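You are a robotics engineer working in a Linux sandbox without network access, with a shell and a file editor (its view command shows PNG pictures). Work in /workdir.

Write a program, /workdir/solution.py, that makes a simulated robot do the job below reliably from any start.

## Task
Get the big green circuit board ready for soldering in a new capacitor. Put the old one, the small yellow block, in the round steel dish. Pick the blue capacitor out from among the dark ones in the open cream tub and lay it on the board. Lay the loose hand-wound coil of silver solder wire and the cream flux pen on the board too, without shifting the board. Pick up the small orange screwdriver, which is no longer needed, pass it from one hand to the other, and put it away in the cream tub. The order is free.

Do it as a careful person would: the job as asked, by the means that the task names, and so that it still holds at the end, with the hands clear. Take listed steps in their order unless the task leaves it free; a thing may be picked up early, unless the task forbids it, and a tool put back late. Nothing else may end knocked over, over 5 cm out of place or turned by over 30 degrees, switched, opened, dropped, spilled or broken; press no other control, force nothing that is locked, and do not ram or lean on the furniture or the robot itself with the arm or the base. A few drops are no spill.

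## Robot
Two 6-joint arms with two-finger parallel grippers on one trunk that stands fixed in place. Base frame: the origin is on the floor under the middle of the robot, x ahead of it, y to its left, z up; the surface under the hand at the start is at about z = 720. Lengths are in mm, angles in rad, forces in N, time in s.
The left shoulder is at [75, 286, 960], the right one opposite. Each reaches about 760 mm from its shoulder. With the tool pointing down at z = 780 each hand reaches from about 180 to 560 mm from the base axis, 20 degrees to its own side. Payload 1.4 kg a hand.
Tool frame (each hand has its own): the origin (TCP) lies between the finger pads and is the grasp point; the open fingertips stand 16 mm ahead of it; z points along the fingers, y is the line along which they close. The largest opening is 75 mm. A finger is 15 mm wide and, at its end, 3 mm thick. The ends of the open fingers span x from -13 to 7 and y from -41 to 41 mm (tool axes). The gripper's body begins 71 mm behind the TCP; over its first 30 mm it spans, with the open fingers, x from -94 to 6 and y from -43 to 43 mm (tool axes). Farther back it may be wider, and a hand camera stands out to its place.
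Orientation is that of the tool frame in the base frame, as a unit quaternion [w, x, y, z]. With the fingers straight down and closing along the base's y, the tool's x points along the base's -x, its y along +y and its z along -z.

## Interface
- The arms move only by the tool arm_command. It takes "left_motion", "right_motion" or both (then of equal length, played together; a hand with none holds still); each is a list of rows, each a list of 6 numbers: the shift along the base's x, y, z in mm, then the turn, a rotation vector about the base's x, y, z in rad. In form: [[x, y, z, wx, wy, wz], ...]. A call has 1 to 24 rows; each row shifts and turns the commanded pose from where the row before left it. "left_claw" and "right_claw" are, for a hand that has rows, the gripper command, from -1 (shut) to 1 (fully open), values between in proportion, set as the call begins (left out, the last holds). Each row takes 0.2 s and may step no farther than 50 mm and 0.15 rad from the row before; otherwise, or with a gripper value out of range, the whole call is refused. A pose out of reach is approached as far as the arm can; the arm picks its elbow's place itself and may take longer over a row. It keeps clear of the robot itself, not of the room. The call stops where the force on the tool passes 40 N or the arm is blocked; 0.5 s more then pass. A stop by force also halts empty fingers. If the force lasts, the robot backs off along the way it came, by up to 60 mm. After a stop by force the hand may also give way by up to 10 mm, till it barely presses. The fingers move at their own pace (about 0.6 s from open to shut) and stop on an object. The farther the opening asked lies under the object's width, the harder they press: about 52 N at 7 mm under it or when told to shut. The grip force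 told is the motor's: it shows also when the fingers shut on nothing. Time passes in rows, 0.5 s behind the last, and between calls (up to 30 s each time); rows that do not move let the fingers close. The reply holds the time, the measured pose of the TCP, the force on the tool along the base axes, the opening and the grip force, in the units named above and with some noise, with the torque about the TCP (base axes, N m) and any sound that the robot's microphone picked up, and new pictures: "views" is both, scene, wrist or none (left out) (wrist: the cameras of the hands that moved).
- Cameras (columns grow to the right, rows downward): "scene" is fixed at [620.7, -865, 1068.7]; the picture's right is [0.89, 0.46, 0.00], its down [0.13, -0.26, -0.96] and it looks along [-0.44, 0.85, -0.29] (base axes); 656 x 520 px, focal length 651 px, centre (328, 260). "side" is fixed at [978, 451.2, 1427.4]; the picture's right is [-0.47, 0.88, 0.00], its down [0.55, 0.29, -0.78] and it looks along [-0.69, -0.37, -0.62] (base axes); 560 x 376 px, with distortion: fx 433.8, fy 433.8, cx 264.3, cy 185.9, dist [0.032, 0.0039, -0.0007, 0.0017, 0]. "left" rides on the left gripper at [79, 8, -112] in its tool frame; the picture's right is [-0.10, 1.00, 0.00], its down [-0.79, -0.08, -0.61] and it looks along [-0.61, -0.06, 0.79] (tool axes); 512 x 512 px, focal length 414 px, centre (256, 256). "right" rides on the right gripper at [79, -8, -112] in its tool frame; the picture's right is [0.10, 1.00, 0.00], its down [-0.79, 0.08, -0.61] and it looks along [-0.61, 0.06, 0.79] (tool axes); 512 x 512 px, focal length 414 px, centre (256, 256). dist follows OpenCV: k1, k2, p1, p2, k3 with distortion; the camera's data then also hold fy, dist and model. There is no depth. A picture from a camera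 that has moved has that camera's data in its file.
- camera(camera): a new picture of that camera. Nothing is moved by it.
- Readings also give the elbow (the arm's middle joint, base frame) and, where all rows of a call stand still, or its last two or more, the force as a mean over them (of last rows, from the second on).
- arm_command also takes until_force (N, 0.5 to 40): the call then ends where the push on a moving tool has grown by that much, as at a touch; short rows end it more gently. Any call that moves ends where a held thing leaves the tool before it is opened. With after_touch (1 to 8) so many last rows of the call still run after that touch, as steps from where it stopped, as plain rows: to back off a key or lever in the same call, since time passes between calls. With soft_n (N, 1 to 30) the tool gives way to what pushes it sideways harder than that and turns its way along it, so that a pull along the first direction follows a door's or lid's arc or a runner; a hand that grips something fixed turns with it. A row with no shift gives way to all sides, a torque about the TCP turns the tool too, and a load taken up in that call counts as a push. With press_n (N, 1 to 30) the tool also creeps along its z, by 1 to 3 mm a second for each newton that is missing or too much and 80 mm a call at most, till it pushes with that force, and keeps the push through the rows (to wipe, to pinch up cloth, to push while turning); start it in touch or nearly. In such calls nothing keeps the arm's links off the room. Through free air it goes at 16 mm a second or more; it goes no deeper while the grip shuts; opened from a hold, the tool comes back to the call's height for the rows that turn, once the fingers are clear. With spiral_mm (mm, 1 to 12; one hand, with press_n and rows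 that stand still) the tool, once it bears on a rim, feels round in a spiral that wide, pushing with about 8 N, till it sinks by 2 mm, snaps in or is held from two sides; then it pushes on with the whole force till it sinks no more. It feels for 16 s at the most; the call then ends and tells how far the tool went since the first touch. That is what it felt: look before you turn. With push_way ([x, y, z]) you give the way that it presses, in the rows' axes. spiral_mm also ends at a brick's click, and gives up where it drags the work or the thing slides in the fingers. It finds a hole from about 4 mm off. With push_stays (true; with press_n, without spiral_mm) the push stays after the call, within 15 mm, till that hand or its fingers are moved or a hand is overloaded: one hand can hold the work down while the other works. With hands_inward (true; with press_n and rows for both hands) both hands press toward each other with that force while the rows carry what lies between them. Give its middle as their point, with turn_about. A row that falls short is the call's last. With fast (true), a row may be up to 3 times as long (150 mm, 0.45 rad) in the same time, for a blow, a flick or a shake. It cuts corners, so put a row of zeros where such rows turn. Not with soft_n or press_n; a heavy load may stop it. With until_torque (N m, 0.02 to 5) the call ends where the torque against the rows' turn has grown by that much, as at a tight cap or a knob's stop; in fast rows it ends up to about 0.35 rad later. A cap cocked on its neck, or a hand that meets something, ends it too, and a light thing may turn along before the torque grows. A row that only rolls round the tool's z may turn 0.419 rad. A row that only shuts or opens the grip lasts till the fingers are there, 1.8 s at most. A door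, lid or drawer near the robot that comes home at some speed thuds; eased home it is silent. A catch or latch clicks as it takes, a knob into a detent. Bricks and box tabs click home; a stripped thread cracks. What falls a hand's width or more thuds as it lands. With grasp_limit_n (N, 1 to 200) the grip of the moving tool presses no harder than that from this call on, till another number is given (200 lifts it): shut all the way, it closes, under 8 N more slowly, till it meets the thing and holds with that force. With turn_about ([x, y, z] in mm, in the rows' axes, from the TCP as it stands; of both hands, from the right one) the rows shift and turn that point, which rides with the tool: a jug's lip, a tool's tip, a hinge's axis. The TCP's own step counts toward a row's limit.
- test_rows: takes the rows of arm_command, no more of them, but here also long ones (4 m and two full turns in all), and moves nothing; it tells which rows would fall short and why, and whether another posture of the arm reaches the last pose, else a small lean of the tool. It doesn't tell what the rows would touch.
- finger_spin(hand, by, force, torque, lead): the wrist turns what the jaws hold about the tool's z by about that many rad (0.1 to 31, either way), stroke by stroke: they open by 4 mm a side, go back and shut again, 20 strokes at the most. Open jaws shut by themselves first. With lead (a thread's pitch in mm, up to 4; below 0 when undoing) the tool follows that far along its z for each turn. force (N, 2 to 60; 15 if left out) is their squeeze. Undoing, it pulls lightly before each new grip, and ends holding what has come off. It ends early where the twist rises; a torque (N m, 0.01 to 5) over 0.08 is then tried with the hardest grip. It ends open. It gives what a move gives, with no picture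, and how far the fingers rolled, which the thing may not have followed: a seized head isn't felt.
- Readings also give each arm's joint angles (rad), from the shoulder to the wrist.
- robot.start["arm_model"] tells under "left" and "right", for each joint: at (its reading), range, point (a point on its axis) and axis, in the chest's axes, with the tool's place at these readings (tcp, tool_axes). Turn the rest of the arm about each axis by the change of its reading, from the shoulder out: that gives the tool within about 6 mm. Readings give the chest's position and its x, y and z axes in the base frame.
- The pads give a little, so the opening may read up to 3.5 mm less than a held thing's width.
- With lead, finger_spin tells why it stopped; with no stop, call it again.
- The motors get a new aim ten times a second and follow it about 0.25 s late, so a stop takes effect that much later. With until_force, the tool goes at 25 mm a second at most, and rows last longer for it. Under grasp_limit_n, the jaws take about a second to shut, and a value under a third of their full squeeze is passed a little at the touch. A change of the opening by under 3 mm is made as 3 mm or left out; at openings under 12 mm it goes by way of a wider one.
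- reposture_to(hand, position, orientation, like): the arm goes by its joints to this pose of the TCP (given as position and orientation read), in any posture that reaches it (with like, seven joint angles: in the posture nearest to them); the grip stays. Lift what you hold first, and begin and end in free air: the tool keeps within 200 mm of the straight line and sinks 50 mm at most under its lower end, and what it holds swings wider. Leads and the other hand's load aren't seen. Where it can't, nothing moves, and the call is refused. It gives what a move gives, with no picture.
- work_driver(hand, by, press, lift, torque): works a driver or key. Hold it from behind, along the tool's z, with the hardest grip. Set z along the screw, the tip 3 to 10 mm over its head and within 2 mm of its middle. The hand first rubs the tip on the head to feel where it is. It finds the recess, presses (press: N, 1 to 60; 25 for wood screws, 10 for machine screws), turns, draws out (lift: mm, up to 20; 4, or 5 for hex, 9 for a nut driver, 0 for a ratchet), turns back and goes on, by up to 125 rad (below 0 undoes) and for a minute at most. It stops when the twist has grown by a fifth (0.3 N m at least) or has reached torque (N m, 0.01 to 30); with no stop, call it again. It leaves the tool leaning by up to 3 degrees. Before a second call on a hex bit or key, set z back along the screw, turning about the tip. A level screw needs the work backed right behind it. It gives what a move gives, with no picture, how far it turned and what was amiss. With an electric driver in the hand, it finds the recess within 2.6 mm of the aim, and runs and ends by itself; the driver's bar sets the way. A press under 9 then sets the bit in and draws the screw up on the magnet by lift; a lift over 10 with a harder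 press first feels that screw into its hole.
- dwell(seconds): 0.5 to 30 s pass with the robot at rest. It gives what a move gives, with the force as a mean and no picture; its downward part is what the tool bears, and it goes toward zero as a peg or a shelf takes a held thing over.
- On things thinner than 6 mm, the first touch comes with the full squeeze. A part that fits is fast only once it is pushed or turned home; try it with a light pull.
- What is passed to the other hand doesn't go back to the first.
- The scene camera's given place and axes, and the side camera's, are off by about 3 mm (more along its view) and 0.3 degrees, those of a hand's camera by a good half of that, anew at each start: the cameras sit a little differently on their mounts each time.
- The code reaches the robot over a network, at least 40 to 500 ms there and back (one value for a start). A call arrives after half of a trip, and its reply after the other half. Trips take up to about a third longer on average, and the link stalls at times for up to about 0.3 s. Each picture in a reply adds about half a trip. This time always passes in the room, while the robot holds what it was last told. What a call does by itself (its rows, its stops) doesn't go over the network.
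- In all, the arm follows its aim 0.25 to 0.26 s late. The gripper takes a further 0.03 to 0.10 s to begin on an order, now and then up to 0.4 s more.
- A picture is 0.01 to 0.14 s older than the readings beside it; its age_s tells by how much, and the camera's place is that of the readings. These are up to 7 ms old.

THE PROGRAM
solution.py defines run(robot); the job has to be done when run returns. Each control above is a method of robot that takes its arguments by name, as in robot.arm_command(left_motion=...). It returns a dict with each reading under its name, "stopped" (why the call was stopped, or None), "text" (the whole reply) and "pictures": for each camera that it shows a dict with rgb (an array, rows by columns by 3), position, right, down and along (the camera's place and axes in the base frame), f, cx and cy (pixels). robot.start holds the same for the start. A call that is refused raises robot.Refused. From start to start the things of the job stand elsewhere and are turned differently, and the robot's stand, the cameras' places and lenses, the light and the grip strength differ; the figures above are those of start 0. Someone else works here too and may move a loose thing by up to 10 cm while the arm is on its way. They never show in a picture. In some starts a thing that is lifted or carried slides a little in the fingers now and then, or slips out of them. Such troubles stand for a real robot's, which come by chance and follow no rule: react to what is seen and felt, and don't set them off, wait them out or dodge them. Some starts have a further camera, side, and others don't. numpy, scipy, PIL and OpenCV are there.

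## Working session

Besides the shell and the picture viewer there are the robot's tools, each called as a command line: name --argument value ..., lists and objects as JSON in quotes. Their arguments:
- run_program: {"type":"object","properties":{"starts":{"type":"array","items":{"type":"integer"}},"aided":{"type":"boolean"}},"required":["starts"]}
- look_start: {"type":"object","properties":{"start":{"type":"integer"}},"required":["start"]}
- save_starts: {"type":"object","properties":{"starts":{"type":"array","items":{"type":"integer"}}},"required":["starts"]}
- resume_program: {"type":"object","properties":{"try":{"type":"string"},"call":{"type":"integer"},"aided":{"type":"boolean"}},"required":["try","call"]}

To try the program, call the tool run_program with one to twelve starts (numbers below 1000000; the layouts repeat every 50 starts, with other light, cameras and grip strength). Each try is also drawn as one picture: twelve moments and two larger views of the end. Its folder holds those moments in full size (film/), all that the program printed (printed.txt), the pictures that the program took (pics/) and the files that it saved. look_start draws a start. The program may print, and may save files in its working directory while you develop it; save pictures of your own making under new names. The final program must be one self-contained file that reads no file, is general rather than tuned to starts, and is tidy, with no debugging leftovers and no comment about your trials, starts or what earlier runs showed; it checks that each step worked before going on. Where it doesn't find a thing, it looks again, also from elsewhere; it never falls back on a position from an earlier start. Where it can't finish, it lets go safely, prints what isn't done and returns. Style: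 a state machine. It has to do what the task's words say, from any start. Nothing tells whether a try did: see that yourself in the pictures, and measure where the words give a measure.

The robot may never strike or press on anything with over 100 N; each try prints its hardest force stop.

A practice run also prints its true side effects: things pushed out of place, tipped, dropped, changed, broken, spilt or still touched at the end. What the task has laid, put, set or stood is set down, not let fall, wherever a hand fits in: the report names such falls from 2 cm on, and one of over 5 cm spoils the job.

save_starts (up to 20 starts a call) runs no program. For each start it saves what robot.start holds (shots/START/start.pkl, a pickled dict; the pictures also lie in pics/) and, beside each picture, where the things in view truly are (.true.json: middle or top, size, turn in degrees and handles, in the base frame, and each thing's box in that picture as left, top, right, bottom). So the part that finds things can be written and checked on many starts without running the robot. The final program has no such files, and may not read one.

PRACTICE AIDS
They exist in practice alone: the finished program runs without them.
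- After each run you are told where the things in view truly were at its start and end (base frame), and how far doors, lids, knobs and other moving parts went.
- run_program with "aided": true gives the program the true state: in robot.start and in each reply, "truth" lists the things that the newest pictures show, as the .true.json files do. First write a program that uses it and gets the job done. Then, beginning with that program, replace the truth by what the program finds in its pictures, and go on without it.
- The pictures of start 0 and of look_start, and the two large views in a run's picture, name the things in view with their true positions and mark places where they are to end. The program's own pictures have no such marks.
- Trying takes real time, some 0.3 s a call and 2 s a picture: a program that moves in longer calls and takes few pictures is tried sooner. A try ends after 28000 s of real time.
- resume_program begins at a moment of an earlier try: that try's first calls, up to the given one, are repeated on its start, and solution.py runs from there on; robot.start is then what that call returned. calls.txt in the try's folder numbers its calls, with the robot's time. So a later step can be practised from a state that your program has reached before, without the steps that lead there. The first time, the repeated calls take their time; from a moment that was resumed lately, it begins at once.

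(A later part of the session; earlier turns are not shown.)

run_program --starts '[85,100,101,102,103,104,105,106,107,108]' --aided true

```text
start 85: the program ran to its end; ended at 456 s after 217 calls; force stops 0; side effects: none; picture: runs/021_start85/film.png
truly, at the start (base frame, mm): yellow film capacitor middle [452.0, -269.0, 727.0], turned 7.0 degrees; steel dish middle [573.0, -224.0, 744.0], turned -170.0 degrees; blue film capacitor middle [330.0, -29.0, 752.0], turned -62.0 degrees; green circuit board middle [340.0, 245.0, 731.0], turned 177.0 degrees; hand coil of solder middle [543.0, 395.0, 728.0], turned 114.0 degrees; flux pen middle [313.0, -364.0, 728.0], turned -128.0 degrees; orange screwdriver middle [435.0, -436.0, 726.0], turned -135.0 degrees; open parts tub middle [352.0, -66.0, 755.0], turned -103.0 degrees; black one microfarad capacitor middle [397.0, -90.0, 752.0], turned -20.0 degrees; black one-point-five microfarad capacitor middle [325.0, -99.0, 730.0], turned -12.0 degrees; black eight microfarad capacitor middle [318.0, -33.0, 733.0], turned -102.0 degrees; black two microfarad capacitor middle [400.0, -94.0, 733.0], turned -17.0 degrees; brown four microfarad capacitor middle [408.0, -42.0, 755.0], turned -30.0 degrees; black point-three microfarad capacitor middle [359.0, -36.0, 732.0], turned -100.0 degrees; brown five microfarad capacitor middle [404.0, -50.0, 734.0], turned -22.0 degrees; black wire offcut middle [523.0, -214.0, 726.0]
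truly, at the end (base frame, mm): yellow film capacitor middle [574.0, -225.0, 735.0], turned 46.0 degrees; steel dish middle [573.0, -224.0, 744.0], turned -170.0 degrees; blue film capacitor middle [343.0, 266.0, 754.0], turned 70.0 degrees; green circuit board middle [340.0, 245.0, 731.0], turned 177.0 degrees; hand coil of solder middle [345.0, 319.0, 745.0], turned -99.0 degrees; flux pen middle [334.0, 158.0, 761.0], turned -111.0 degrees; orange screwdriver middle [350.0, -87.0, 739.0], turned -28.0 degrees; open parts tub middle [352.0, -66.0, 755.0], turned -103.0 degrees; forty-seven ohm resistor middle [550.0, 543.0, 725.0], turned -82.0 degrees; green nine-volt battery middle [620.0, 548.0, 728.0], turned -100.0 degrees; rusty flat file middle [615.0, -394.0, 726.0], turned 164.0 degrees; board brush middle [609.0, 615.0, 728.0], turned 2.0 degrees; copper wire coil middle [646.0, 386.0, 775.0], turned -72.0 degrees; red screwdriver middle [713.0, -368.0, 736.0], turned -6.0 degrees; black wire offcut middle [523.0, -214.0, 726.0]; grey cable hank middle [648.0, 364.0, 749.0], turned -73.0 degrees
truly, parts that move: long-nose pliers handle turns from 0 (shut) to 32 (open) degrees: -0 at the start, -0 to -0 on the way, -0 at the end; wire strippers handle turns from 0 (shut) to 32 (open) degrees: -0 at the start, -0 to -0 on the way, -0 at the end; crocodile clip jaw turns from 0 (shut) to 24 (open) degrees: -0 at the start, -0 to -0 on the way, -0 at the end; solder pump button slides from 0 (shut) to 3 (open) mm: -0 at the start, -0 to -0 on the way, -0 at the end
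270 MB 1 ['coil of solder: the fingers did not close on it']

start 100: the program ran to its end; ended at 401 s after 197 calls; force stops 0; side effects: none; picture: runs/021_start100/film.png
truly, at the start (base frame, mm): yellow film capacitor middle [381.0, -271.0, 727.0], turned -3.0 degrees; steel dish middle [497.0, -177.0, 745.0], turned 11.0 degrees; blue film capacitor middle [305.0, -71.0, 752.0], turned -138.0 degrees; green circuit board middle [289.0, 226.0, 731.0], turned 172.0 degrees; hand coil of solder middle [489.0, 421.0, 728.0], turned 95.0 degrees; flux pen middle [205.0, -319.0, 728.0], turned 99.0 degrees; orange screwdriver middle [342.0, -389.0, 726.0], turned 18.0 degrees; open parts tub middle [275.0, -102.0, 755.0], turned -178.0 degrees; brown four microfarad capacitor middle [313.0, -151.0, 755.0], turned -106.0 degrees; black one microfarad capacitor middle [263.0, -152.0, 752.0], turned -96.0 degrees; brown five microfarad capacitor middle [304.0, -149.0, 734.0], turned -98.0 degrees; black two microfarad capacitor middle [259.0, -155.0, 733.0], turned -93.0 degrees; black point-three microfarad capacitor middle [306.0, -102.0, 732.0], turned -176.0 degrees; black eight microfarad capacitor middle [299.0, -61.0, 733.0], turned -178.0 degrees; black one-point-five microfarad capacitor middle [236.0, -84.0, 730.0], turned -88.0 degrees; black wire offcut middle [473.0, -214.0, 726.0]
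truly, at the end (base frame, mm): yellow film capacitor middle [499.0, -178.0, 735.0], turned 59.0 degrees; steel dish middle [497.0, -177.0, 744.0], turned 11.0 degrees; blue film capacitor middle [289.0, 247.0, 755.0], turned 72.0 degrees; green circuit board middle [289.0, 226.0, 731.0], turned 172.0 degrees; hand coil of solder middle [320.0, 340.0, 742.0], turned 37.0 degrees; flux pen middle [276.0, 141.0, 761.0], turned 71.0 degrees; orange screwdriver middle [255.0, -99.0, 729.0], turned -107.0 degrees; open parts tub middle [275.0, -102.0, 755.0], turned -178.0 degrees; forty-seven ohm resistor middle [500.0, 543.0, 725.0], turned -82.0 degrees; rusty flat file middle [565.0, -394.0, 726.0], turned 164.0 degrees; board brush middle [559.0, 615.0, 728.0], turned 2.0 degrees; copper wire coil middle [596.0, 386.0, 775.0], turned -72.0 degrees; red screwdriver middle [663.0, -368.0, 736.0], turned -6.0 degrees; grey cable hank middle [598.0, 364.0, 749.0], turned -73.0 degrees; grey wire coil middle [602.0, 338.0, 775.0], turned -63.0 degrees; black one microfarad capacitor middle [263.0, -152.0, 752.0], turned -96.0 degrees
truly, parts that move: long-nose pliers handle turns from 0 (shut) to 32 (open) degrees: -0 at the start, -0 to -0 on the way, -0 at the end; solder pump button slides from 0 (shut) to 3 (open) mm: -0 at the start, -0 to -0 on the way, -0 at the end; wire strippers handle turns from 0 (shut) to 32 (open) degrees: -0 at the start, -0 to -0 on the way, -0 at the end
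269 MB 0 []

start 101: the program ran to its end; ended at 350 s after 195 calls; force stops 0; side effects: none; picture: runs/021_start101/film.png
truly, at the start (base frame, mm): yellow film capacitor middle [443.0, -256.0, 727.0], turned 160.0 degrees; steel dish middle [545.0, -259.0, 744.0], turned -91.0 degrees; blue film capacitor middle [274.0, -62.0, 752.0], turned -58.0 degrees; green circuit board middle [344.0, 243.0, 731.0], turned 9.0 degrees; hand coil of solder middle [551.0, 355.0, 728.0], turned 84.0 degrees; flux pen middle [418.0, -329.0, 728.0], turned 32.0 degrees; orange screwdriver middle [345.0, -400.0, 726.0], turned 6.0 degrees; open parts tub middle [299.0, -97.0, 755.0], turned -98.0 degrees; black one microfarad capacitor middle [346.0, -118.0, 752.0], turned -16.0 degrees; black one-point-five microfarad capacitor middle [274.0, -132.0, 730.0], turned -8.0 degrees; black two microfarad capacitor middle [349.0, -122.0, 733.0], turned -13.0 degrees; brown four microfarad capacitor middle [353.0, -68.0, 755.0], turned -26.0 degrees; brown five microfarad capacitor middle [350.0, -77.0, 734.0], turned -18.0 degrees; black point-three microfarad capacitor middle [304.0, -67.0, 732.0], turned -96.0 degrees; black eight microfarad capacitor middle [262.0, -66.0, 733.0], turned -98.0 degrees; black wire offcut middle [523.0, -264.0, 726.0]
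truly, at the end (base frame, mm): yellow film capacitor middle [544.0, -258.0, 735.0], turned -148.0 degrees; steel dish middle [545.0, -259.0, 744.0], turned -91.0 degrees; blue film capacitor middle [338.0, 221.0, 754.0], turned -123.0 degrees; green circuit board middle [344.0, 243.0, 731.0], turned 9.0 degrees; hand coil of solder middle [353.0, 334.0, 759.0], turned 5.0 degrees; flux pen middle [323.0, 147.0, 747.0], turned 119.0 degrees; orange screwdriver middle [309.0, -116.0, 739.0], turned -68.0 degrees; open parts tub middle [299.0, -97.0, 755.0], turned -98.0 degrees; forty-seven ohm resistor middle [550.0, 493.0, 725.0], turned -82.0 degrees; rusty flat file middle [615.0, -444.0, 726.0], turned 164.0 degrees; black wire offcut middle [523.0, -264.0, 726.0]; green nine-volt battery middle [620.0, 498.0, 728.0], turned -100.0 degrees; red screwdriver middle [713.0, -418.0, 736.0], turned -6.0 degrees; board brush middle [609.0, 565.0, 728.0], turned 2.0 degrees; black one-point-five microfarad capacitor middle [274.0, -133.0, 730.0], turned -8.0 degrees; black one microfarad capacitor middle [346.0, -118.0, 752.0], turned -16.0 degrees
truly, parts that move: long-nose pliers handle turns from 0 (shut) to 32 (open) degrees: -0 at the start, -0 to -0 on the way, -0 at the end; wire strippers handle turns from 0 (shut) to 32 (open) degrees: -0 at the start, -0 to -0 on the way, -0 at the end; solder pump button slides from 0 (shut) to 3 (open) mm: -0 at the start, -0 to -0 on the way, -0 at the end
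269 MB 0 []

start 102: the program ran to its end; ended at 428 s after 216 calls; force stops 0; side effects: none; picture: runs/021_start102/film.png
truly, at the start (base frame, mm): yellow film capacitor middle [497.0, -376.0, 727.0], turned -133.0 degrees; steel dish middle [610.0, -224.0, 744.0], turned 108.0 degrees; blue film capacitor middle [427.0, -99.0, 752.0], turned -155.0 degrees; green circuit board middle [419.0, 241.0, 731.0], turned 180.0 degrees; hand coil of solder middle [593.0, 296.0, 728.0], turned -107.0 degrees; flux pen middle [336.0, -308.0, 728.0], turned 82.0 degrees; orange screwdriver middle [467.0, -509.0, 726.0], turned -140.0 degrees; open parts tub middle [389.0, -120.0, 755.0], turned 165.0 degrees; black one-point-five microfarad capacitor middle [357.0, -91.0, 730.0], turned -105.0 degrees; black eight microfarad capacitor middle [424.0, -87.0, 733.0], turned 165.0 degrees; black one microfarad capacitor middle [363.0, -164.0, 752.0], turned -113.0 degrees; black point-three microfarad capacitor middle [418.0, -129.0, 732.0], turned 167.0 degrees; black two microfarad capacitor middle [358.0, -166.0, 733.0], turned -110.0 degrees; brown four microfarad capacitor middle [411.0, -178.0, 755.0], turned -123.0 degrees; brown five microfarad capacitor middle [403.0, -173.0, 734.0], turned -115.0 degrees; red test probe middle [580.0, -26.0, 731.0], turned -74.0 degrees
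truly, at the end (base frame, mm): yellow film capacitor middle [608.0, -223.0, 735.0], turned -176.0 degrees; steel dish middle [610.0, -224.0, 744.0], turned 108.0 degrees; blue film capacitor middle [422.0, 263.0, 754.0], turned -174.0 degrees; green circuit board middle [419.0, 241.0, 731.0], turned 180.0 degrees; hand coil of solder middle [398.0, 333.0, 745.0], turned -178.0 degrees; flux pen middle [405.0, 153.0, 762.0], turned 63.0 degrees; orange screwdriver middle [367.0, -124.0, 740.0], turned -114.0 degrees; open parts tub middle [389.0, -120.0, 755.0], turned 165.0 degrees; forty-seven ohm resistor middle [600.0, 493.0, 725.0], turned -82.0 degrees; brown four microfarad capacitor middle [411.0, -178.0, 755.0], turned -123.0 degrees; black one microfarad capacitor middle [364.0, -165.0, 752.0], turned -118.0 degrees; black two microfarad capacitor middle [359.0, -166.0, 733.0], turned -110.0 degrees; brown five microfarad capacitor middle [403.0, -173.0, 734.0], turned -115.0 degrees; black wire offcut middle [573.0, -264.0, 726.0]; rusty flat file middle [665.0, -444.0, 726.0], turned 164.0 degrees; board brush middle [659.0, 565.0, 728.0], turned 2.0 degrees
truly, parts that move: long-nose pliers handle turns from 0 (shut) to 32 (open) degrees: -0 at the start, -0 to -0 on the way, -0 at the end; solder pump button slides from 0 (shut) to 3 (open) mm: -0 at the start, -0 to -0 on the way, -0 at the end; wire strippers handle turns from 0 (shut) to 32 (open) degrees: -0 at the start, -0 to -0 on the way, -0 at the end
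327 MB 0 []

start 103: the program ran to its end; ended at 443 s after 211 calls; force stops 0; side effects: none; picture: runs/021_start103/film.png
truly, at the start (base frame, mm): yellow film capacitor middle [449.0, -399.0, 727.0], turned -74.0 degrees; steel dish middle [559.0, -238.0, 744.0], turned -10.0 degrees; blue film capacitor middle [342.0, -65.0, 752.0], turned -60.0 degrees; green circuit board middle [328.0, 234.0, 731.0], turned -163.0 degrees; hand coil of solder middle [531.0, 326.0, 728.0], turned -86.0 degrees; flux pen middle [297.0, -429.0, 728.0], turned -62.0 degrees; orange screwdriver middle [400.0, -281.0, 726.0], turned 45.0 degrees; open parts tub middle [366.0, -101.0, 755.0], turned -101.0 degrees; black one microfarad capacitor middle [412.0, -124.0, 752.0], turned -18.0 degrees; black one-point-five microfarad capacitor middle [340.0, -135.0, 730.0], turned -10.0 degrees; black eight microfarad capacitor middle [331.0, -69.0, 733.0], turned -100.0 degrees; black two microfarad capacitor middle [414.0, -128.0, 733.0], turned -15.0 degrees; black point-three microfarad capacitor middle [372.0, -71.0, 732.0], turned -98.0 degrees; brown four microfarad capacitor middle [422.0, -75.0, 755.0], turned -28.0 degrees; black wire offcut middle [523.0, -264.0, 726.0]; brown five microfarad capacitor middle [418.0, -83.0, 734.0], turned -20.0 degrees
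truly, at the end (base frame, mm): yellow film capacitor middle [555.0, -241.0, 735.0], turned 47.0 degrees; steel dish middle [559.0, -238.0, 744.0], turned -10.0 degrees; blue film capacitor middle [326.0, 252.0, 755.0], turned 86.0 degrees; green circuit board middle [328.0, 234.0, 731.0], turned -163.0 degrees; hand coil of solder middle [281.0, 314.0, 745.0], turned -151.0 degrees; flux pen middle [337.0, 143.0, 762.0], turned 88.0 degrees; orange screwdriver middle [369.0, -122.0, 740.0], turned -22.0 degrees; open parts tub middle [366.0, -101.0, 755.0], turned -101.0 degrees; forty-seven ohm resistor middle [550.0, 493.0, 725.0], turned -82.0 degrees; rusty flat file middle [615.0, -444.0, 726.0], turned 164.0 degrees; black wire offcut middle [523.0, -264.0, 726.0]; green nine-volt battery middle [620.0, 498.0, 728.0], turned -100.0 degrees; board brush middle [609.0, 565.0, 728.0], turned 2.0 degrees; red screwdriver middle [713.0, -418.0, 736.0], turned -6.0 degrees; black one-point-five microfarad capacitor middle [340.0, -135.0, 730.0], turned -10.0 degrees; copper wire coil middle [646.0, 336.0, 775.0], turned -72.0 degrees
truly, parts that move: wire strippers handle turns from 0 (shut) to 32 (open) degrees: -0 at the start, -0 to -0 on the way, -0 at the end; solder pump button slides from 0 (shut) to 3 (open) mm: -0 at the start, -0 to -0 on the way, -0 at the end
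268 MB 1 ['yellow capacitor: it is no longer where it was']

start 104: the program ran to its end; ended at 461 s after 214 calls; force stops 0; side effects: none; picture: runs/021_start104/film.png
truly, at the start (base frame, mm): yellow film capacitor middle [414.0, -221.0, 727.0], turned -94.0 degrees; steel dish middle [563.0, -214.0, 744.0], turned 155.0 degrees; blue film capacitor middle [356.0, -28.0, 752.0], turned 159.0 degrees; green circuit board middle [364.0, 359.0, 731.0], turned 167.0 degrees; hand coil of solder middle [541.0, 304.0, 728.0], turned -90.0 degrees; flux pen middle [381.0, -348.0, 728.0], turned 64.0 degrees; orange screwdriver middle [263.0, -329.0, 726.0], turned 49.0 degrees; open parts tub middle [315.0, -15.0, 755.0], turned 119.0 degrees; black one-point-five microfarad capacitor middle [313.0, 28.0, 730.0], turned -151.0 degrees; black one microfarad capacitor middle [265.0, -27.0, 752.0], turned -159.0 degrees; black eight microfarad capacitor middle [363.0, -18.0, 733.0], turned 119.0 degrees; black two microfarad capacitor middle [261.0, -25.0, 733.0], turned -156.0 degrees; brown four microfarad capacitor middle [289.0, -71.0, 755.0], turned -169.0 degrees; black point-three microfarad capacitor middle [329.0, -42.0, 732.0], turned 121.0 degrees; brown five microfarad capacitor middle [287.0, -62.0, 734.0], turned -161.0 degrees; red test probe middle [530.0, 24.0, 731.0], turned -74.0 degrees
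truly, at the end (base frame, mm): yellow film capacitor middle [561.0, -214.0, 735.0], turned -161.0 degrees; steel dish middle [563.0, -214.0, 744.0], turned 155.0 degrees; blue film capacitor middle [369.0, 376.0, 755.0], turned -113.0 degrees; green circuit board middle [364.0, 360.0, 731.0], turned 167.0 degrees; hand coil of solder middle [364.0, 438.0, 746.0], turned -147.0 degrees; flux pen middle [329.0, 266.0, 763.0], turned 52.0 degrees; orange screwdriver middle [286.0, 39.0, 729.0], turned -157.0 degrees; open parts tub middle [315.0, -15.0, 755.0], turned 119.0 degrees; forty-seven ohm resistor middle [550.0, 543.0, 725.0], turned -82.0 degrees; rusty flat file middle [615.0, -394.0, 726.0], turned 164.0 degrees; green nine-volt battery middle [620.0, 548.0, 728.0], turned -100.0 degrees; copper wire coil middle [646.0, 386.0, 775.0], turned -72.0 degrees; board brush middle [609.0, 615.0, 728.0], turned 2.0 degrees; red screwdriver middle [713.0, -368.0, 736.0], turned -6.0 degrees; black wire offcut middle [523.0, -214.0, 726.0]; grey cable hank middle [648.0, 364.0, 749.0], turned -73.0 degrees
truly, parts that move: long-nose pliers handle turns from 0 (shut) to 32 (open) degrees: -0 at the start, -0 to -0 on the way, -0 at the end; wire strippers handle turns from 0 (shut) to 32 (open) degrees: -0 at the start, -0 to -0 on the way, -0 at the end; crocodile clip jaw turns from 0 (shut) to 24 (open) degrees: -0 at the start, -0 to -0 on the way, -0 at the end; solder pump button slides from 0 (shut) to 3 (open) mm: -0 at the start, -0 to -0 on the way, -0 at the end; solder pump plunger slides from 0 (shut) to 32 (open) mm: -0 at the start, -0 to -0 on the way, -0 at the end
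330 MB 0 []

start 105: the program ran to its end; ended at 395 s after 197 calls; force stops 0; side effects: none; picture: runs/021_start105/film.png
truly, at the start (base frame, mm): yellow film capacitor middle [429.0, -272.0, 727.0], turned 70.0 degrees; steel dish middle [528.0, -146.0, 747.0], turned 85.0 degrees; blue film capacitor middle [319.0, -85.0, 752.0], turned -143.0 degrees; green circuit board middle [286.0, 228.0, 731.0], turned 0.0 degrees; hand coil of solder middle [484.0, 394.0, 728.0], turned -122.0 degrees; flux pen middle [331.0, -263.0, 728.0], turned -37.0 degrees; orange screwdriver middle [339.0, -430.0, 726.0], turned 51.0 degrees; open parts tub middle [286.0, -113.0, 755.0], turned 176.0 degrees; black eight microfarad capacitor middle [314.0, -74.0, 733.0], turned 177.0 degrees; black one-point-five microfarad capacitor middle [249.0, -91.0, 730.0], turned -93.0 degrees; black point-three microfarad capacitor middle [317.0, -116.0, 732.0], turned 179.0 degrees; black one microfarad capacitor middle [269.0, -161.0, 752.0], turned -101.0 degrees; brown four microfarad capacitor middle [319.0, -165.0, 755.0], turned -111.0 degrees; red test probe middle [480.0, 24.0, 731.0], turned -74.0 degrees; black two microfarad capacitor middle [265.0, -164.0, 733.0], turned -98.0 degrees; brown five microfarad capacitor middle [310.0, -162.0, 734.0], turned -103.0 degrees
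truly, at the end (base frame, mm): yellow film capacitor middle [527.0, -151.0, 737.0], turned 93.0 degrees; steel dish middle [528.0, -146.0, 747.0], turned 86.0 degrees; blue film capacitor middle [279.0, 208.0, 754.0], turned -114.0 degrees; green circuit board middle [286.0, 228.0, 731.0], turned 0.0 degrees; hand coil of solder middle [298.0, 293.0, 756.0], turned -46.0 degrees; flux pen middle [294.0, 149.0, 749.0], turned 51.0 degrees; orange screwdriver middle [268.0, -114.0, 729.0], turned -116.0 degrees; open parts tub middle [286.0, -113.0, 755.0], turned 176.0 degrees; forty-seven ohm resistor middle [500.0, 543.0, 725.0], turned -82.0 degrees; rusty flat file middle [565.0, -394.0, 726.0], turned 164.0 degrees; copper wire coil middle [596.0, 386.0, 775.0], turned -72.0 degrees; red screwdriver middle [663.0, -368.0, 736.0], turned -6.0 degrees; brown four microfarad capacitor middle [319.0, -165.0, 755.0], turned -111.0 degrees; black one microfarad capacitor middle [269.0, -161.0, 752.0], turned -101.0 degrees; black two microfarad capacitor middle [265.0, -164.0, 733.0], turned -98.0 degrees; brown five microfarad capacitor middle [310.0, -162.0, 734.0], turned -103.0 degrees
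truly, parts that move: long-nose pliers handle turns from 0 (shut) to 32 (open) degrees: -0 at the start, -0 to -0 on the way, -0 at the end; solder pump button slides from 0 (shut) to 3 (open) mm: -0 at the start, -0 to -0 on the way, -0 at the end; wire strippers handle turns from 0 (shut) to 32 (open) degrees: -0 at the start, -0 to -0 on the way, -0 at the end; solder pump plunger slides from 0 (shut) to 32 (open) mm: -0 at the start, -0 to -0 on the way, -0 at the end
270 MB 0 []

start 106: the program ran to its end; ended at 377 s after 209 calls; force stops 0; side effects: none; picture: runs/021_start106/film.png
truly, at the start (base frame, mm): yellow film capacitor middle [440.0, -164.0, 727.0], turned 40.0 degrees; steel dish middle [548.0, -192.0, 744.0], turned 46.0 degrees; blue film capacitor middle [388.0, 54.0, 752.0], turned -116.0 degrees; green circuit board middle [323.0, 342.0, 731.0], turned -6.0 degrees; hand coil of solder middle [538.0, 352.0, 728.0], turned -59.0 degrees; flux pen middle [346.0, -276.0, 728.0], turned -98.0 degrees; orange screwdriver middle [392.0, -417.0, 726.0], turned -117.0 degrees; open parts tub middle [371.0, 14.0, 755.0], turned -157.0 degrees; black eight microfarad capacitor middle [378.0, 61.0, 733.0], turned -156.0 degrees; black point-three microfarad capacitor middle [400.0, 25.0, 732.0], turned -154.0 degrees; black one-point-five microfarad capacitor middle [328.0, 17.0, 730.0], turned -66.0 degrees; brown four microfarad capacitor middle [424.0, -18.0, 755.0], turned -84.0 degrees; black one microfarad capacitor middle [378.0, -37.0, 752.0], turned -74.0 degrees; red test probe middle [530.0, 74.0, 731.0], turned -74.0 degrees; ring magnifier middle [566.0, 222.0, 732.0], turned -90.0 degrees; brown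 five microfarad capacitor middle [415.0, -19.0, 734.0], turned -76.0 degrees
truly, at the end (base frame, mm): yellow film capacitor middle [546.0, -193.0, 735.0], turned 59.0 degrees; steel dish middle [548.0, -192.0, 744.0], turned 46.0 degrees; blue film capacitor middle [314.0, 354.0, 757.0], turned -116.0 degrees; green circuit board middle [323.0, 342.0, 731.0], turned -7.0 degrees; hand coil of solder middle [348.0, 440.0, 759.0], turned 28.0 degrees; flux pen middle [324.0, 253.0, 749.0], turned -130.0 degrees; orange screwdriver middle [353.0, 7.0, 739.0], turned -77.0 degrees; open parts tub middle [371.0, 14.0, 755.0], turned -157.0 degrees; forty-seven ohm resistor middle [550.0, 593.0, 725.0], turned -82.0 degrees; copper wire coil middle [646.0, 436.0, 775.0], turned -72.0 degrees; green nine-volt battery middle [620.0, 598.0, 728.0], turned -100.0 degrees; grey wire coil middle [652.0, 388.0, 775.0], turned -63.0 degrees; rusty flat file middle [615.0, -344.0, 726.0], turned 164.0 degrees; grey cable hank middle [648.0, 414.0, 749.0], turned -73.0 degrees; board brush middle [609.0, 665.0, 728.0], turned 2.0 degrees; grey wire offcut middle [666.0, -451.0, 725.0]
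truly, parts that move: crocodile clip jaw turns from 0 (shut) to 24 (open) degrees: -0 at the start, -0 to -0 on the way, -0 at the end; long-nose pliers handle turns from 0 (shut) to 32 (open) degrees: -0 at the start, -0 to -0 on the way, -0 at the end; wire strippers handle turns from 0 (shut) to 32 (open) degrees: -0 at the start, -0 to -0 on the way, -0 at the end
289 MB 1 ['screwdriver: it has shifted']

start 107: the program ran to its end; ended at 380 s after 195 calls; force stops 0; side effects: none; picture: runs/021_start107/film.png
truly, at the start (base frame, mm): yellow film capacitor middle [475.0, -367.0, 727.0], turned -120.0 degrees; steel dish middle [555.0, -220.0, 745.0], turned -155.0 degrees; blue film capacitor middle [288.0, -65.0, 752.0], turned -36.0 degrees; green circuit board middle [375.0, 223.0, 731.0], turned -1.0 degrees; hand coil of solder middle [528.0, 276.0, 728.0], turned -73.0 degrees; flux pen middle [388.0, -287.0, 728.0], turned 180.0 degrees; orange screwdriver middle [277.0, -374.0, 726.0], turned -62.0 degrees; open parts tub middle [325.0, -88.0, 755.0], turned -77.0 degrees; brown four microfarad capacitor middle [365.0, -41.0, 755.0], turned -4.0 degrees; black point-three microfarad capacitor middle [318.0, -58.0, 732.0], turned -74.0 degrees; black eight microfarad capacitor middle [279.0, -73.0, 733.0], turned -76.0 degrees; brown five microfarad capacitor middle [365.0, -51.0, 734.0], turned 4.0 degrees; black one microfarad capacitor middle [376.0, -90.0, 752.0], turned 6.0 degrees; black two microfarad capacitor middle [380.0, -93.0, 733.0], turned 9.0 degrees; black one-point-five microfarad capacitor middle [315.0, -130.0, 730.0], turned 14.0 degrees; red test probe middle [530.0, -26.0, 731.0], turned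 -74.0 degrees
truly, at the end (base frame, mm): yellow film capacitor middle [557.0, -219.0, 736.0], turned -5.0 degrees; steel dish middle [555.0, -220.0, 745.0], turned -155.0 degrees; blue film capacitor middle [371.0, 203.0, 754.0], turned -123.0 degrees; green circuit board middle [375.0, 223.0, 731.0], turned -1.0 degrees; hand coil of solder middle [401.0, 310.0, 758.0], turned -3.0 degrees; flux pen middle [400.0, 124.0, 748.0], turned -108.0 degrees; orange screwdriver middle [347.0, -143.0, 729.0], turned 19.0 degrees; open parts tub middle [325.0, -88.0, 755.0], turned -77.0 degrees; forty-seven ohm resistor middle [550.0, 493.0, 725.0], turned -82.0 degrees; rusty flat file middle [615.0, -444.0, 726.0], turned 164.0 degrees; green nine-volt battery middle [620.0, 498.0, 728.0], turned -100.0 degrees; board brush middle [609.0, 565.0, 728.0], turned 2.0 degrees; black wire offcut middle [523.0, -264.0, 726.0]; red screwdriver middle [713.0, -418.0, 736.0], turned -6.0 degrees; copper wire coil middle [646.0, 336.0, 775.0], turned -72.0 degrees; black one-point-five microfarad capacitor middle [315.0, -129.0, 730.0], turned 14.0 degrees
truly, parts that move: long-nose pliers handle turns from 0 (shut) to 32 (open) degrees: -0 at the start, -0 to -0 on the way, -0 at the end; wire strippers handle turns from 0 (shut) to 32 (open) degrees: -0 at the start, -0 to -0 on the way, -0 at the end; crocodile clip jaw turns from 0 (shut) to 24 (open) degrees: -0 at the start, -0 to -0 on the way, -0 at the end; solder pump plunger slides from 0 (shut) to 32 (open) mm: -0 at the start, -0 to -0 on the way, -0 at the end; solder pump button slides from 0 (shut) to 3 (open) mm: -0 at the start, -0 to -0 on the way, -0 at the end
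271 MB 0 []

start 108: the program ran to its end; ended at 464 s after 215 calls; force stops 0; side effects: none; picture: runs/021_start108/film.png
truly, at the start (base frame, mm): yellow film capacitor middle [425.0, -160.0, 727.0], turned 83.0 degrees; steel dish middle [509.0, -136.0, 744.0], turned -23.0 degrees; blue film capacitor middle [266.0, -22.0, 752.0], turned -71.0 degrees; green circuit board middle [302.0, 402.0, 731.0], turned -6.0 degrees; hand coil of solder middle [488.0, 383.0, 728.0], turned -54.0 degrees; flux pen middle [239.0, -225.0, 728.0], turned -155.0 degrees; orange screwdriver middle [275.0, -311.0, 726.0], turned -175.0 degrees; open parts tub middle [283.0, -62.0, 755.0], turned -111.0 degrees; black one microfarad capacitor middle [324.0, -93.0, 752.0], turned -29.0 degrees; brown four microfarad capacitor middle [343.0, -46.0, 755.0], turned -39.0 degrees; black two microfarad capacitor middle [326.0, -97.0, 733.0], turned -26.0 degrees; brown five microfarad capacitor middle [337.0, -54.0, 734.0], turned -31.0 degrees; black one-point-five microfarad capacitor middle [251.0, -91.0, 730.0], turned -21.0 degrees; black point-three microfarad capacitor middle [295.0, -34.0, 732.0], turned -109.0 degrees; black eight microfarad capacitor middle [254.0, -24.0, 733.0], turned -111.0 degrees; black wire offcut middle [473.0, -164.0, 726.0]
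truly, at the end (base frame, mm): yellow film capacitor middle [511.0, -133.0, 735.0], turned 133.0 degrees; steel dish middle [509.0, -136.0, 744.0], turned -23.0 degrees; blue film capacitor middle [294.0, 412.0, 756.0], turned 71.0 degrees; green circuit board middle [302.0, 402.0, 731.0], turned -6.0 degrees; hand coil of solder middle [330.0, 497.0, 759.0], turned 19.0 degrees; flux pen middle [315.0, 319.0, 749.0], turned 59.0 degrees; orange screwdriver middle [287.0, -67.0, 740.0], turned 85.0 degrees; open parts tub middle [283.0, -62.0, 755.0], turned -111.0 degrees; forty-seven ohm resistor middle [500.0, 593.0, 725.0], turned -82.0 degrees; copper wire coil middle [596.0, 436.0, 775.0], turned -72.0 degrees; green nine-volt battery middle [570.0, 598.0, 728.0], turned -100.0 degrees; grey wire coil middle [602.0, 388.0, 775.0], turned -63.0 degrees; grey cable hank middle [598.0, 414.0, 749.0], turned -73.0 degrees; rusty flat file middle [565.0, -344.0, 726.0], turned 164.0 degrees; board brush middle [559.0, 665.0, 728.0], turned 2.0 degrees; grey wire offcut middle [616.0, -451.0, 725.0]
truly, parts that move: long-nose pliers handle turns from 0 (shut) to 32 (open) degrees: -0 at the start, -0 to -0 on the way, -0 at the end; crocodile clip jaw turns from 0 (shut) to 24 (open) degrees: -0 at the start, -0 to -0 on the way, -0 at the end; wire strippers handle turns from 0 (shut) to 32 (open) degrees: -0 at the start, -0 to -0 on the way, -0 at the end; solder pump button slides from 0 (shut) to 3 (open) mm: -0 at the start, -0 to -0 on the way, -0 at the end; solder pump plunger slides from 0 (shut) to 32 (open) mm: -0 at the start, -0 to -0 on the way, -0 at the end
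325 MB 0 []
```

View /workdir/runs/021_start104/film.png

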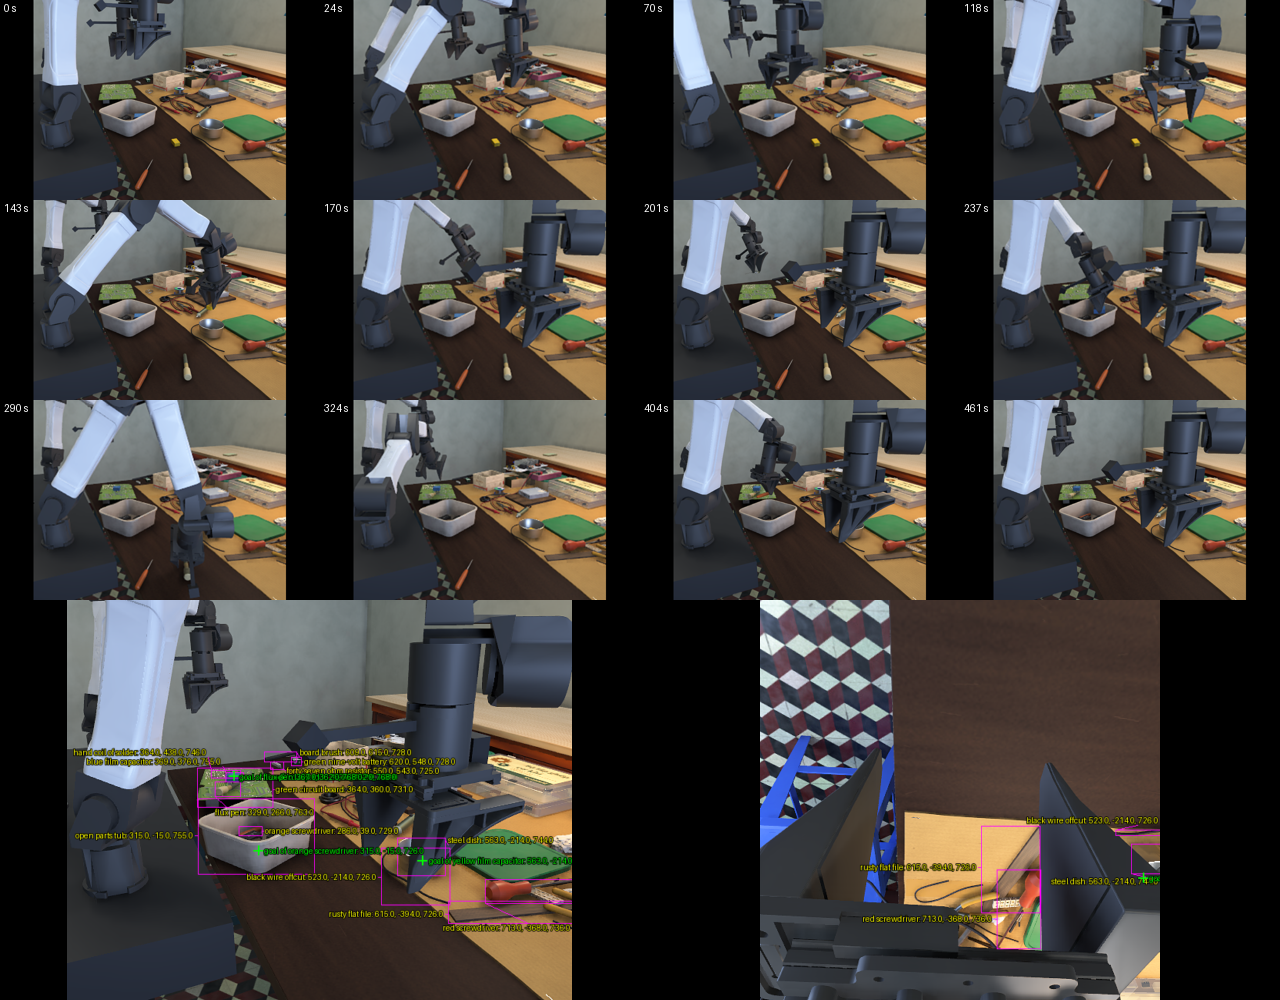

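```bash
cd /workdir/dev; cat t_fall.py; python t_fall.py '021_*' | tail -15; python t_pass.py '021_*' | tail -12
```

```text
from tr import *
for run in sum((runs(p) for p in sys.argv[1:]),[]):
    L=pickle.load(open(f'/workdir/runs/{run}/log.pkl','rb')); A={h:Arm(h,L[0][2]) for h in HANDS}; out=[]; C=[e for e in L if e[0] in('state','arm_command')]
    for i,(n,k,r) in enumerate(C):
        if n=='state':
            st=k
            for h in HANDS: A[h].errors=k['errors'][h]
            continue
        if st['name']=='set_down' and st['plan']['hand']+'_claw' in k:
            h=st['plan']['hand']; sh=NM[st['thing']]; q,P=A[h].reading(prev); P=A[h].correction(q)@P
            nx=[e for e in C[i+1:i+5] if e[0]=='arm_command'][-1][2]; T0=tpose(sh,prev)[0]; T1=tpose(sh,nx)[0]
            t='%s %.0f'%(sh.name[:3],T0.p[2]-T1.p[2])
            if sh is SCREWDRIVER:
                tub=tpose(TUB,prev)[0]; pl=Pose(*st['plan']['thing']); tl=Pose(*st['plan']['tool'])
                t+=' (z%.0f early %.0f planned %.0f lean %.0f at %s yaw %.0f)'%(T1.p[2],P.p[2]-tl.p[2],pl.p[2]-6.3-(st['poses']['tub'][0][2]-66.5),np.arcsin(tl.R[2,1])/DEG,tub.local(T0.place([st['plan']['hold'][0],0,0]))[:2].round(),((T0.yaw-tub.yaw)/DEG+90)%180-90)
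            out.append(t)
        prev=r
    print(run,*out)
021_start85 yel 7 coi 7 blu 8 flu 2 scr 4 (z739 early 7 planned 14 lean -20 at [  6. -48.] yaw 64)
021_start100 yel 6 coi 3 blu 7 flu 5 scr 16 (z729 early 7 planned 14 lean -20 at [  1. -54.] yaw 65)
021_start101 yel 7 coi 4 blu 4 flu 1 scr 17 (z739 early 17 planned 12 lean 10 at [-37. -18.] yaw 35)
021_start102 yel 5 coi 4 blu 7 flu 2 scr 13 (z740 early 16 planned 10 lean -0 at [  7. -38.] yaw 65)
021_start103 yel 5 coi 2 blu 7 flu 3 scr 6 (z740 early 8 planned 14 lean -20 at [  8. -46.] yaw 65)
021_start104 yel 7 coi 3 blu 6 flu 2 scr 13 (z729 early 7 planned 11 lean -10 at [ 51. -56.] yaw 85)
021_start105 yel 7 coi 10 blu 1 flu 1 scr 14 (z729 early 8 planned 12 lean -10 at [  5. -52.] yaw 66)
021_start106 yel 6 coi 5 blu 3 flu 0 scr 7 (z739 early 5 planned 14 lean -20 at [  9. -49.] yaw 65)
021_start107 yel 9 coi 4 blu 1 flu 1 scr 19 (z729 early 12 planned 12 lean 10 at [57. -2.] yaw -84)
021_start108 yel 8 coi 4 blu 6 flu 3 scr 3 (z740 early 5 planned 14 lean 20 at [14.  3.] yaw 9)
21_start85 scr hold -14 +1 pitch  10  20 lean  -0 tips [-52  -9   3] gap 13 push [-0.2 -0.1 -0.2] close [-0.5  2.1 -0.6] w 12.5
21_start100 scr hold -14 +1 pitch  10  20 lean  -0 tips [-53 -11   4] gap 13 push [-0.   0.3 -0. ] close [ 0.4 -0.1 -0.2] w 12.8
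21_start101 scr hold -14 +1 pitch  10  20 lean   0 tips [-54 -11   3] gap 14 push [-0.   0.1 -0.1] close [ 1.1  3.4 -1.1] w 12.6
21_start102 scr hold -14 -1 pitch  30  20 lean   0 tips [-54   8   4] gap 17 push [ 0.1  0.2 -0.1] close [ 0.9 -2.7 -0.9] w 12.8
21_start103 scr hold -14 +1 pitch  20  20 lean   0 tips [-54 -10   3] gap 11 push [-0.4 -0.1 -0.1] close [ 1.4  1.6 -0.7] w 12.7
21_start104 scr hold -14 +1 pitch -10  10 lean   0 tips [-59 -10   3] gap 20 push [ 0.   0.1 -0.1] close [ 0.7 -0.  -0.7] w 12.6
21_start105 scr hold -14 +1 pitch  20  20 lean  -0 tips [-56 -10   4] gap 11 push [-0.1 -0.1 -0.1] close [ 1.1 -3.6 -0. ] w 12.4
21_start106 scr hold -14 +1 pitch  10  20 lean  -0 tips [-52 -10   5] gap 13 push [-0.1 -0.1 -0.1] close [-0.4 -1.3 -0.7] w 12.9
21_start107 scr hold -50 -1 pitch  -0  20 lean   0 tips [-10  10   3] gap 20 push [ 0.  -0.1 -0. ] close [ 1.3  1.8 -0.1] w 12.5
21_start108 scr hold -50 -1 pitch  10  20 lean   0 tips [-10  11   4] gap 14 push [-0.1 -0.2  0.1] close [ 0.3  3.8 -0.2] w 12.5
```

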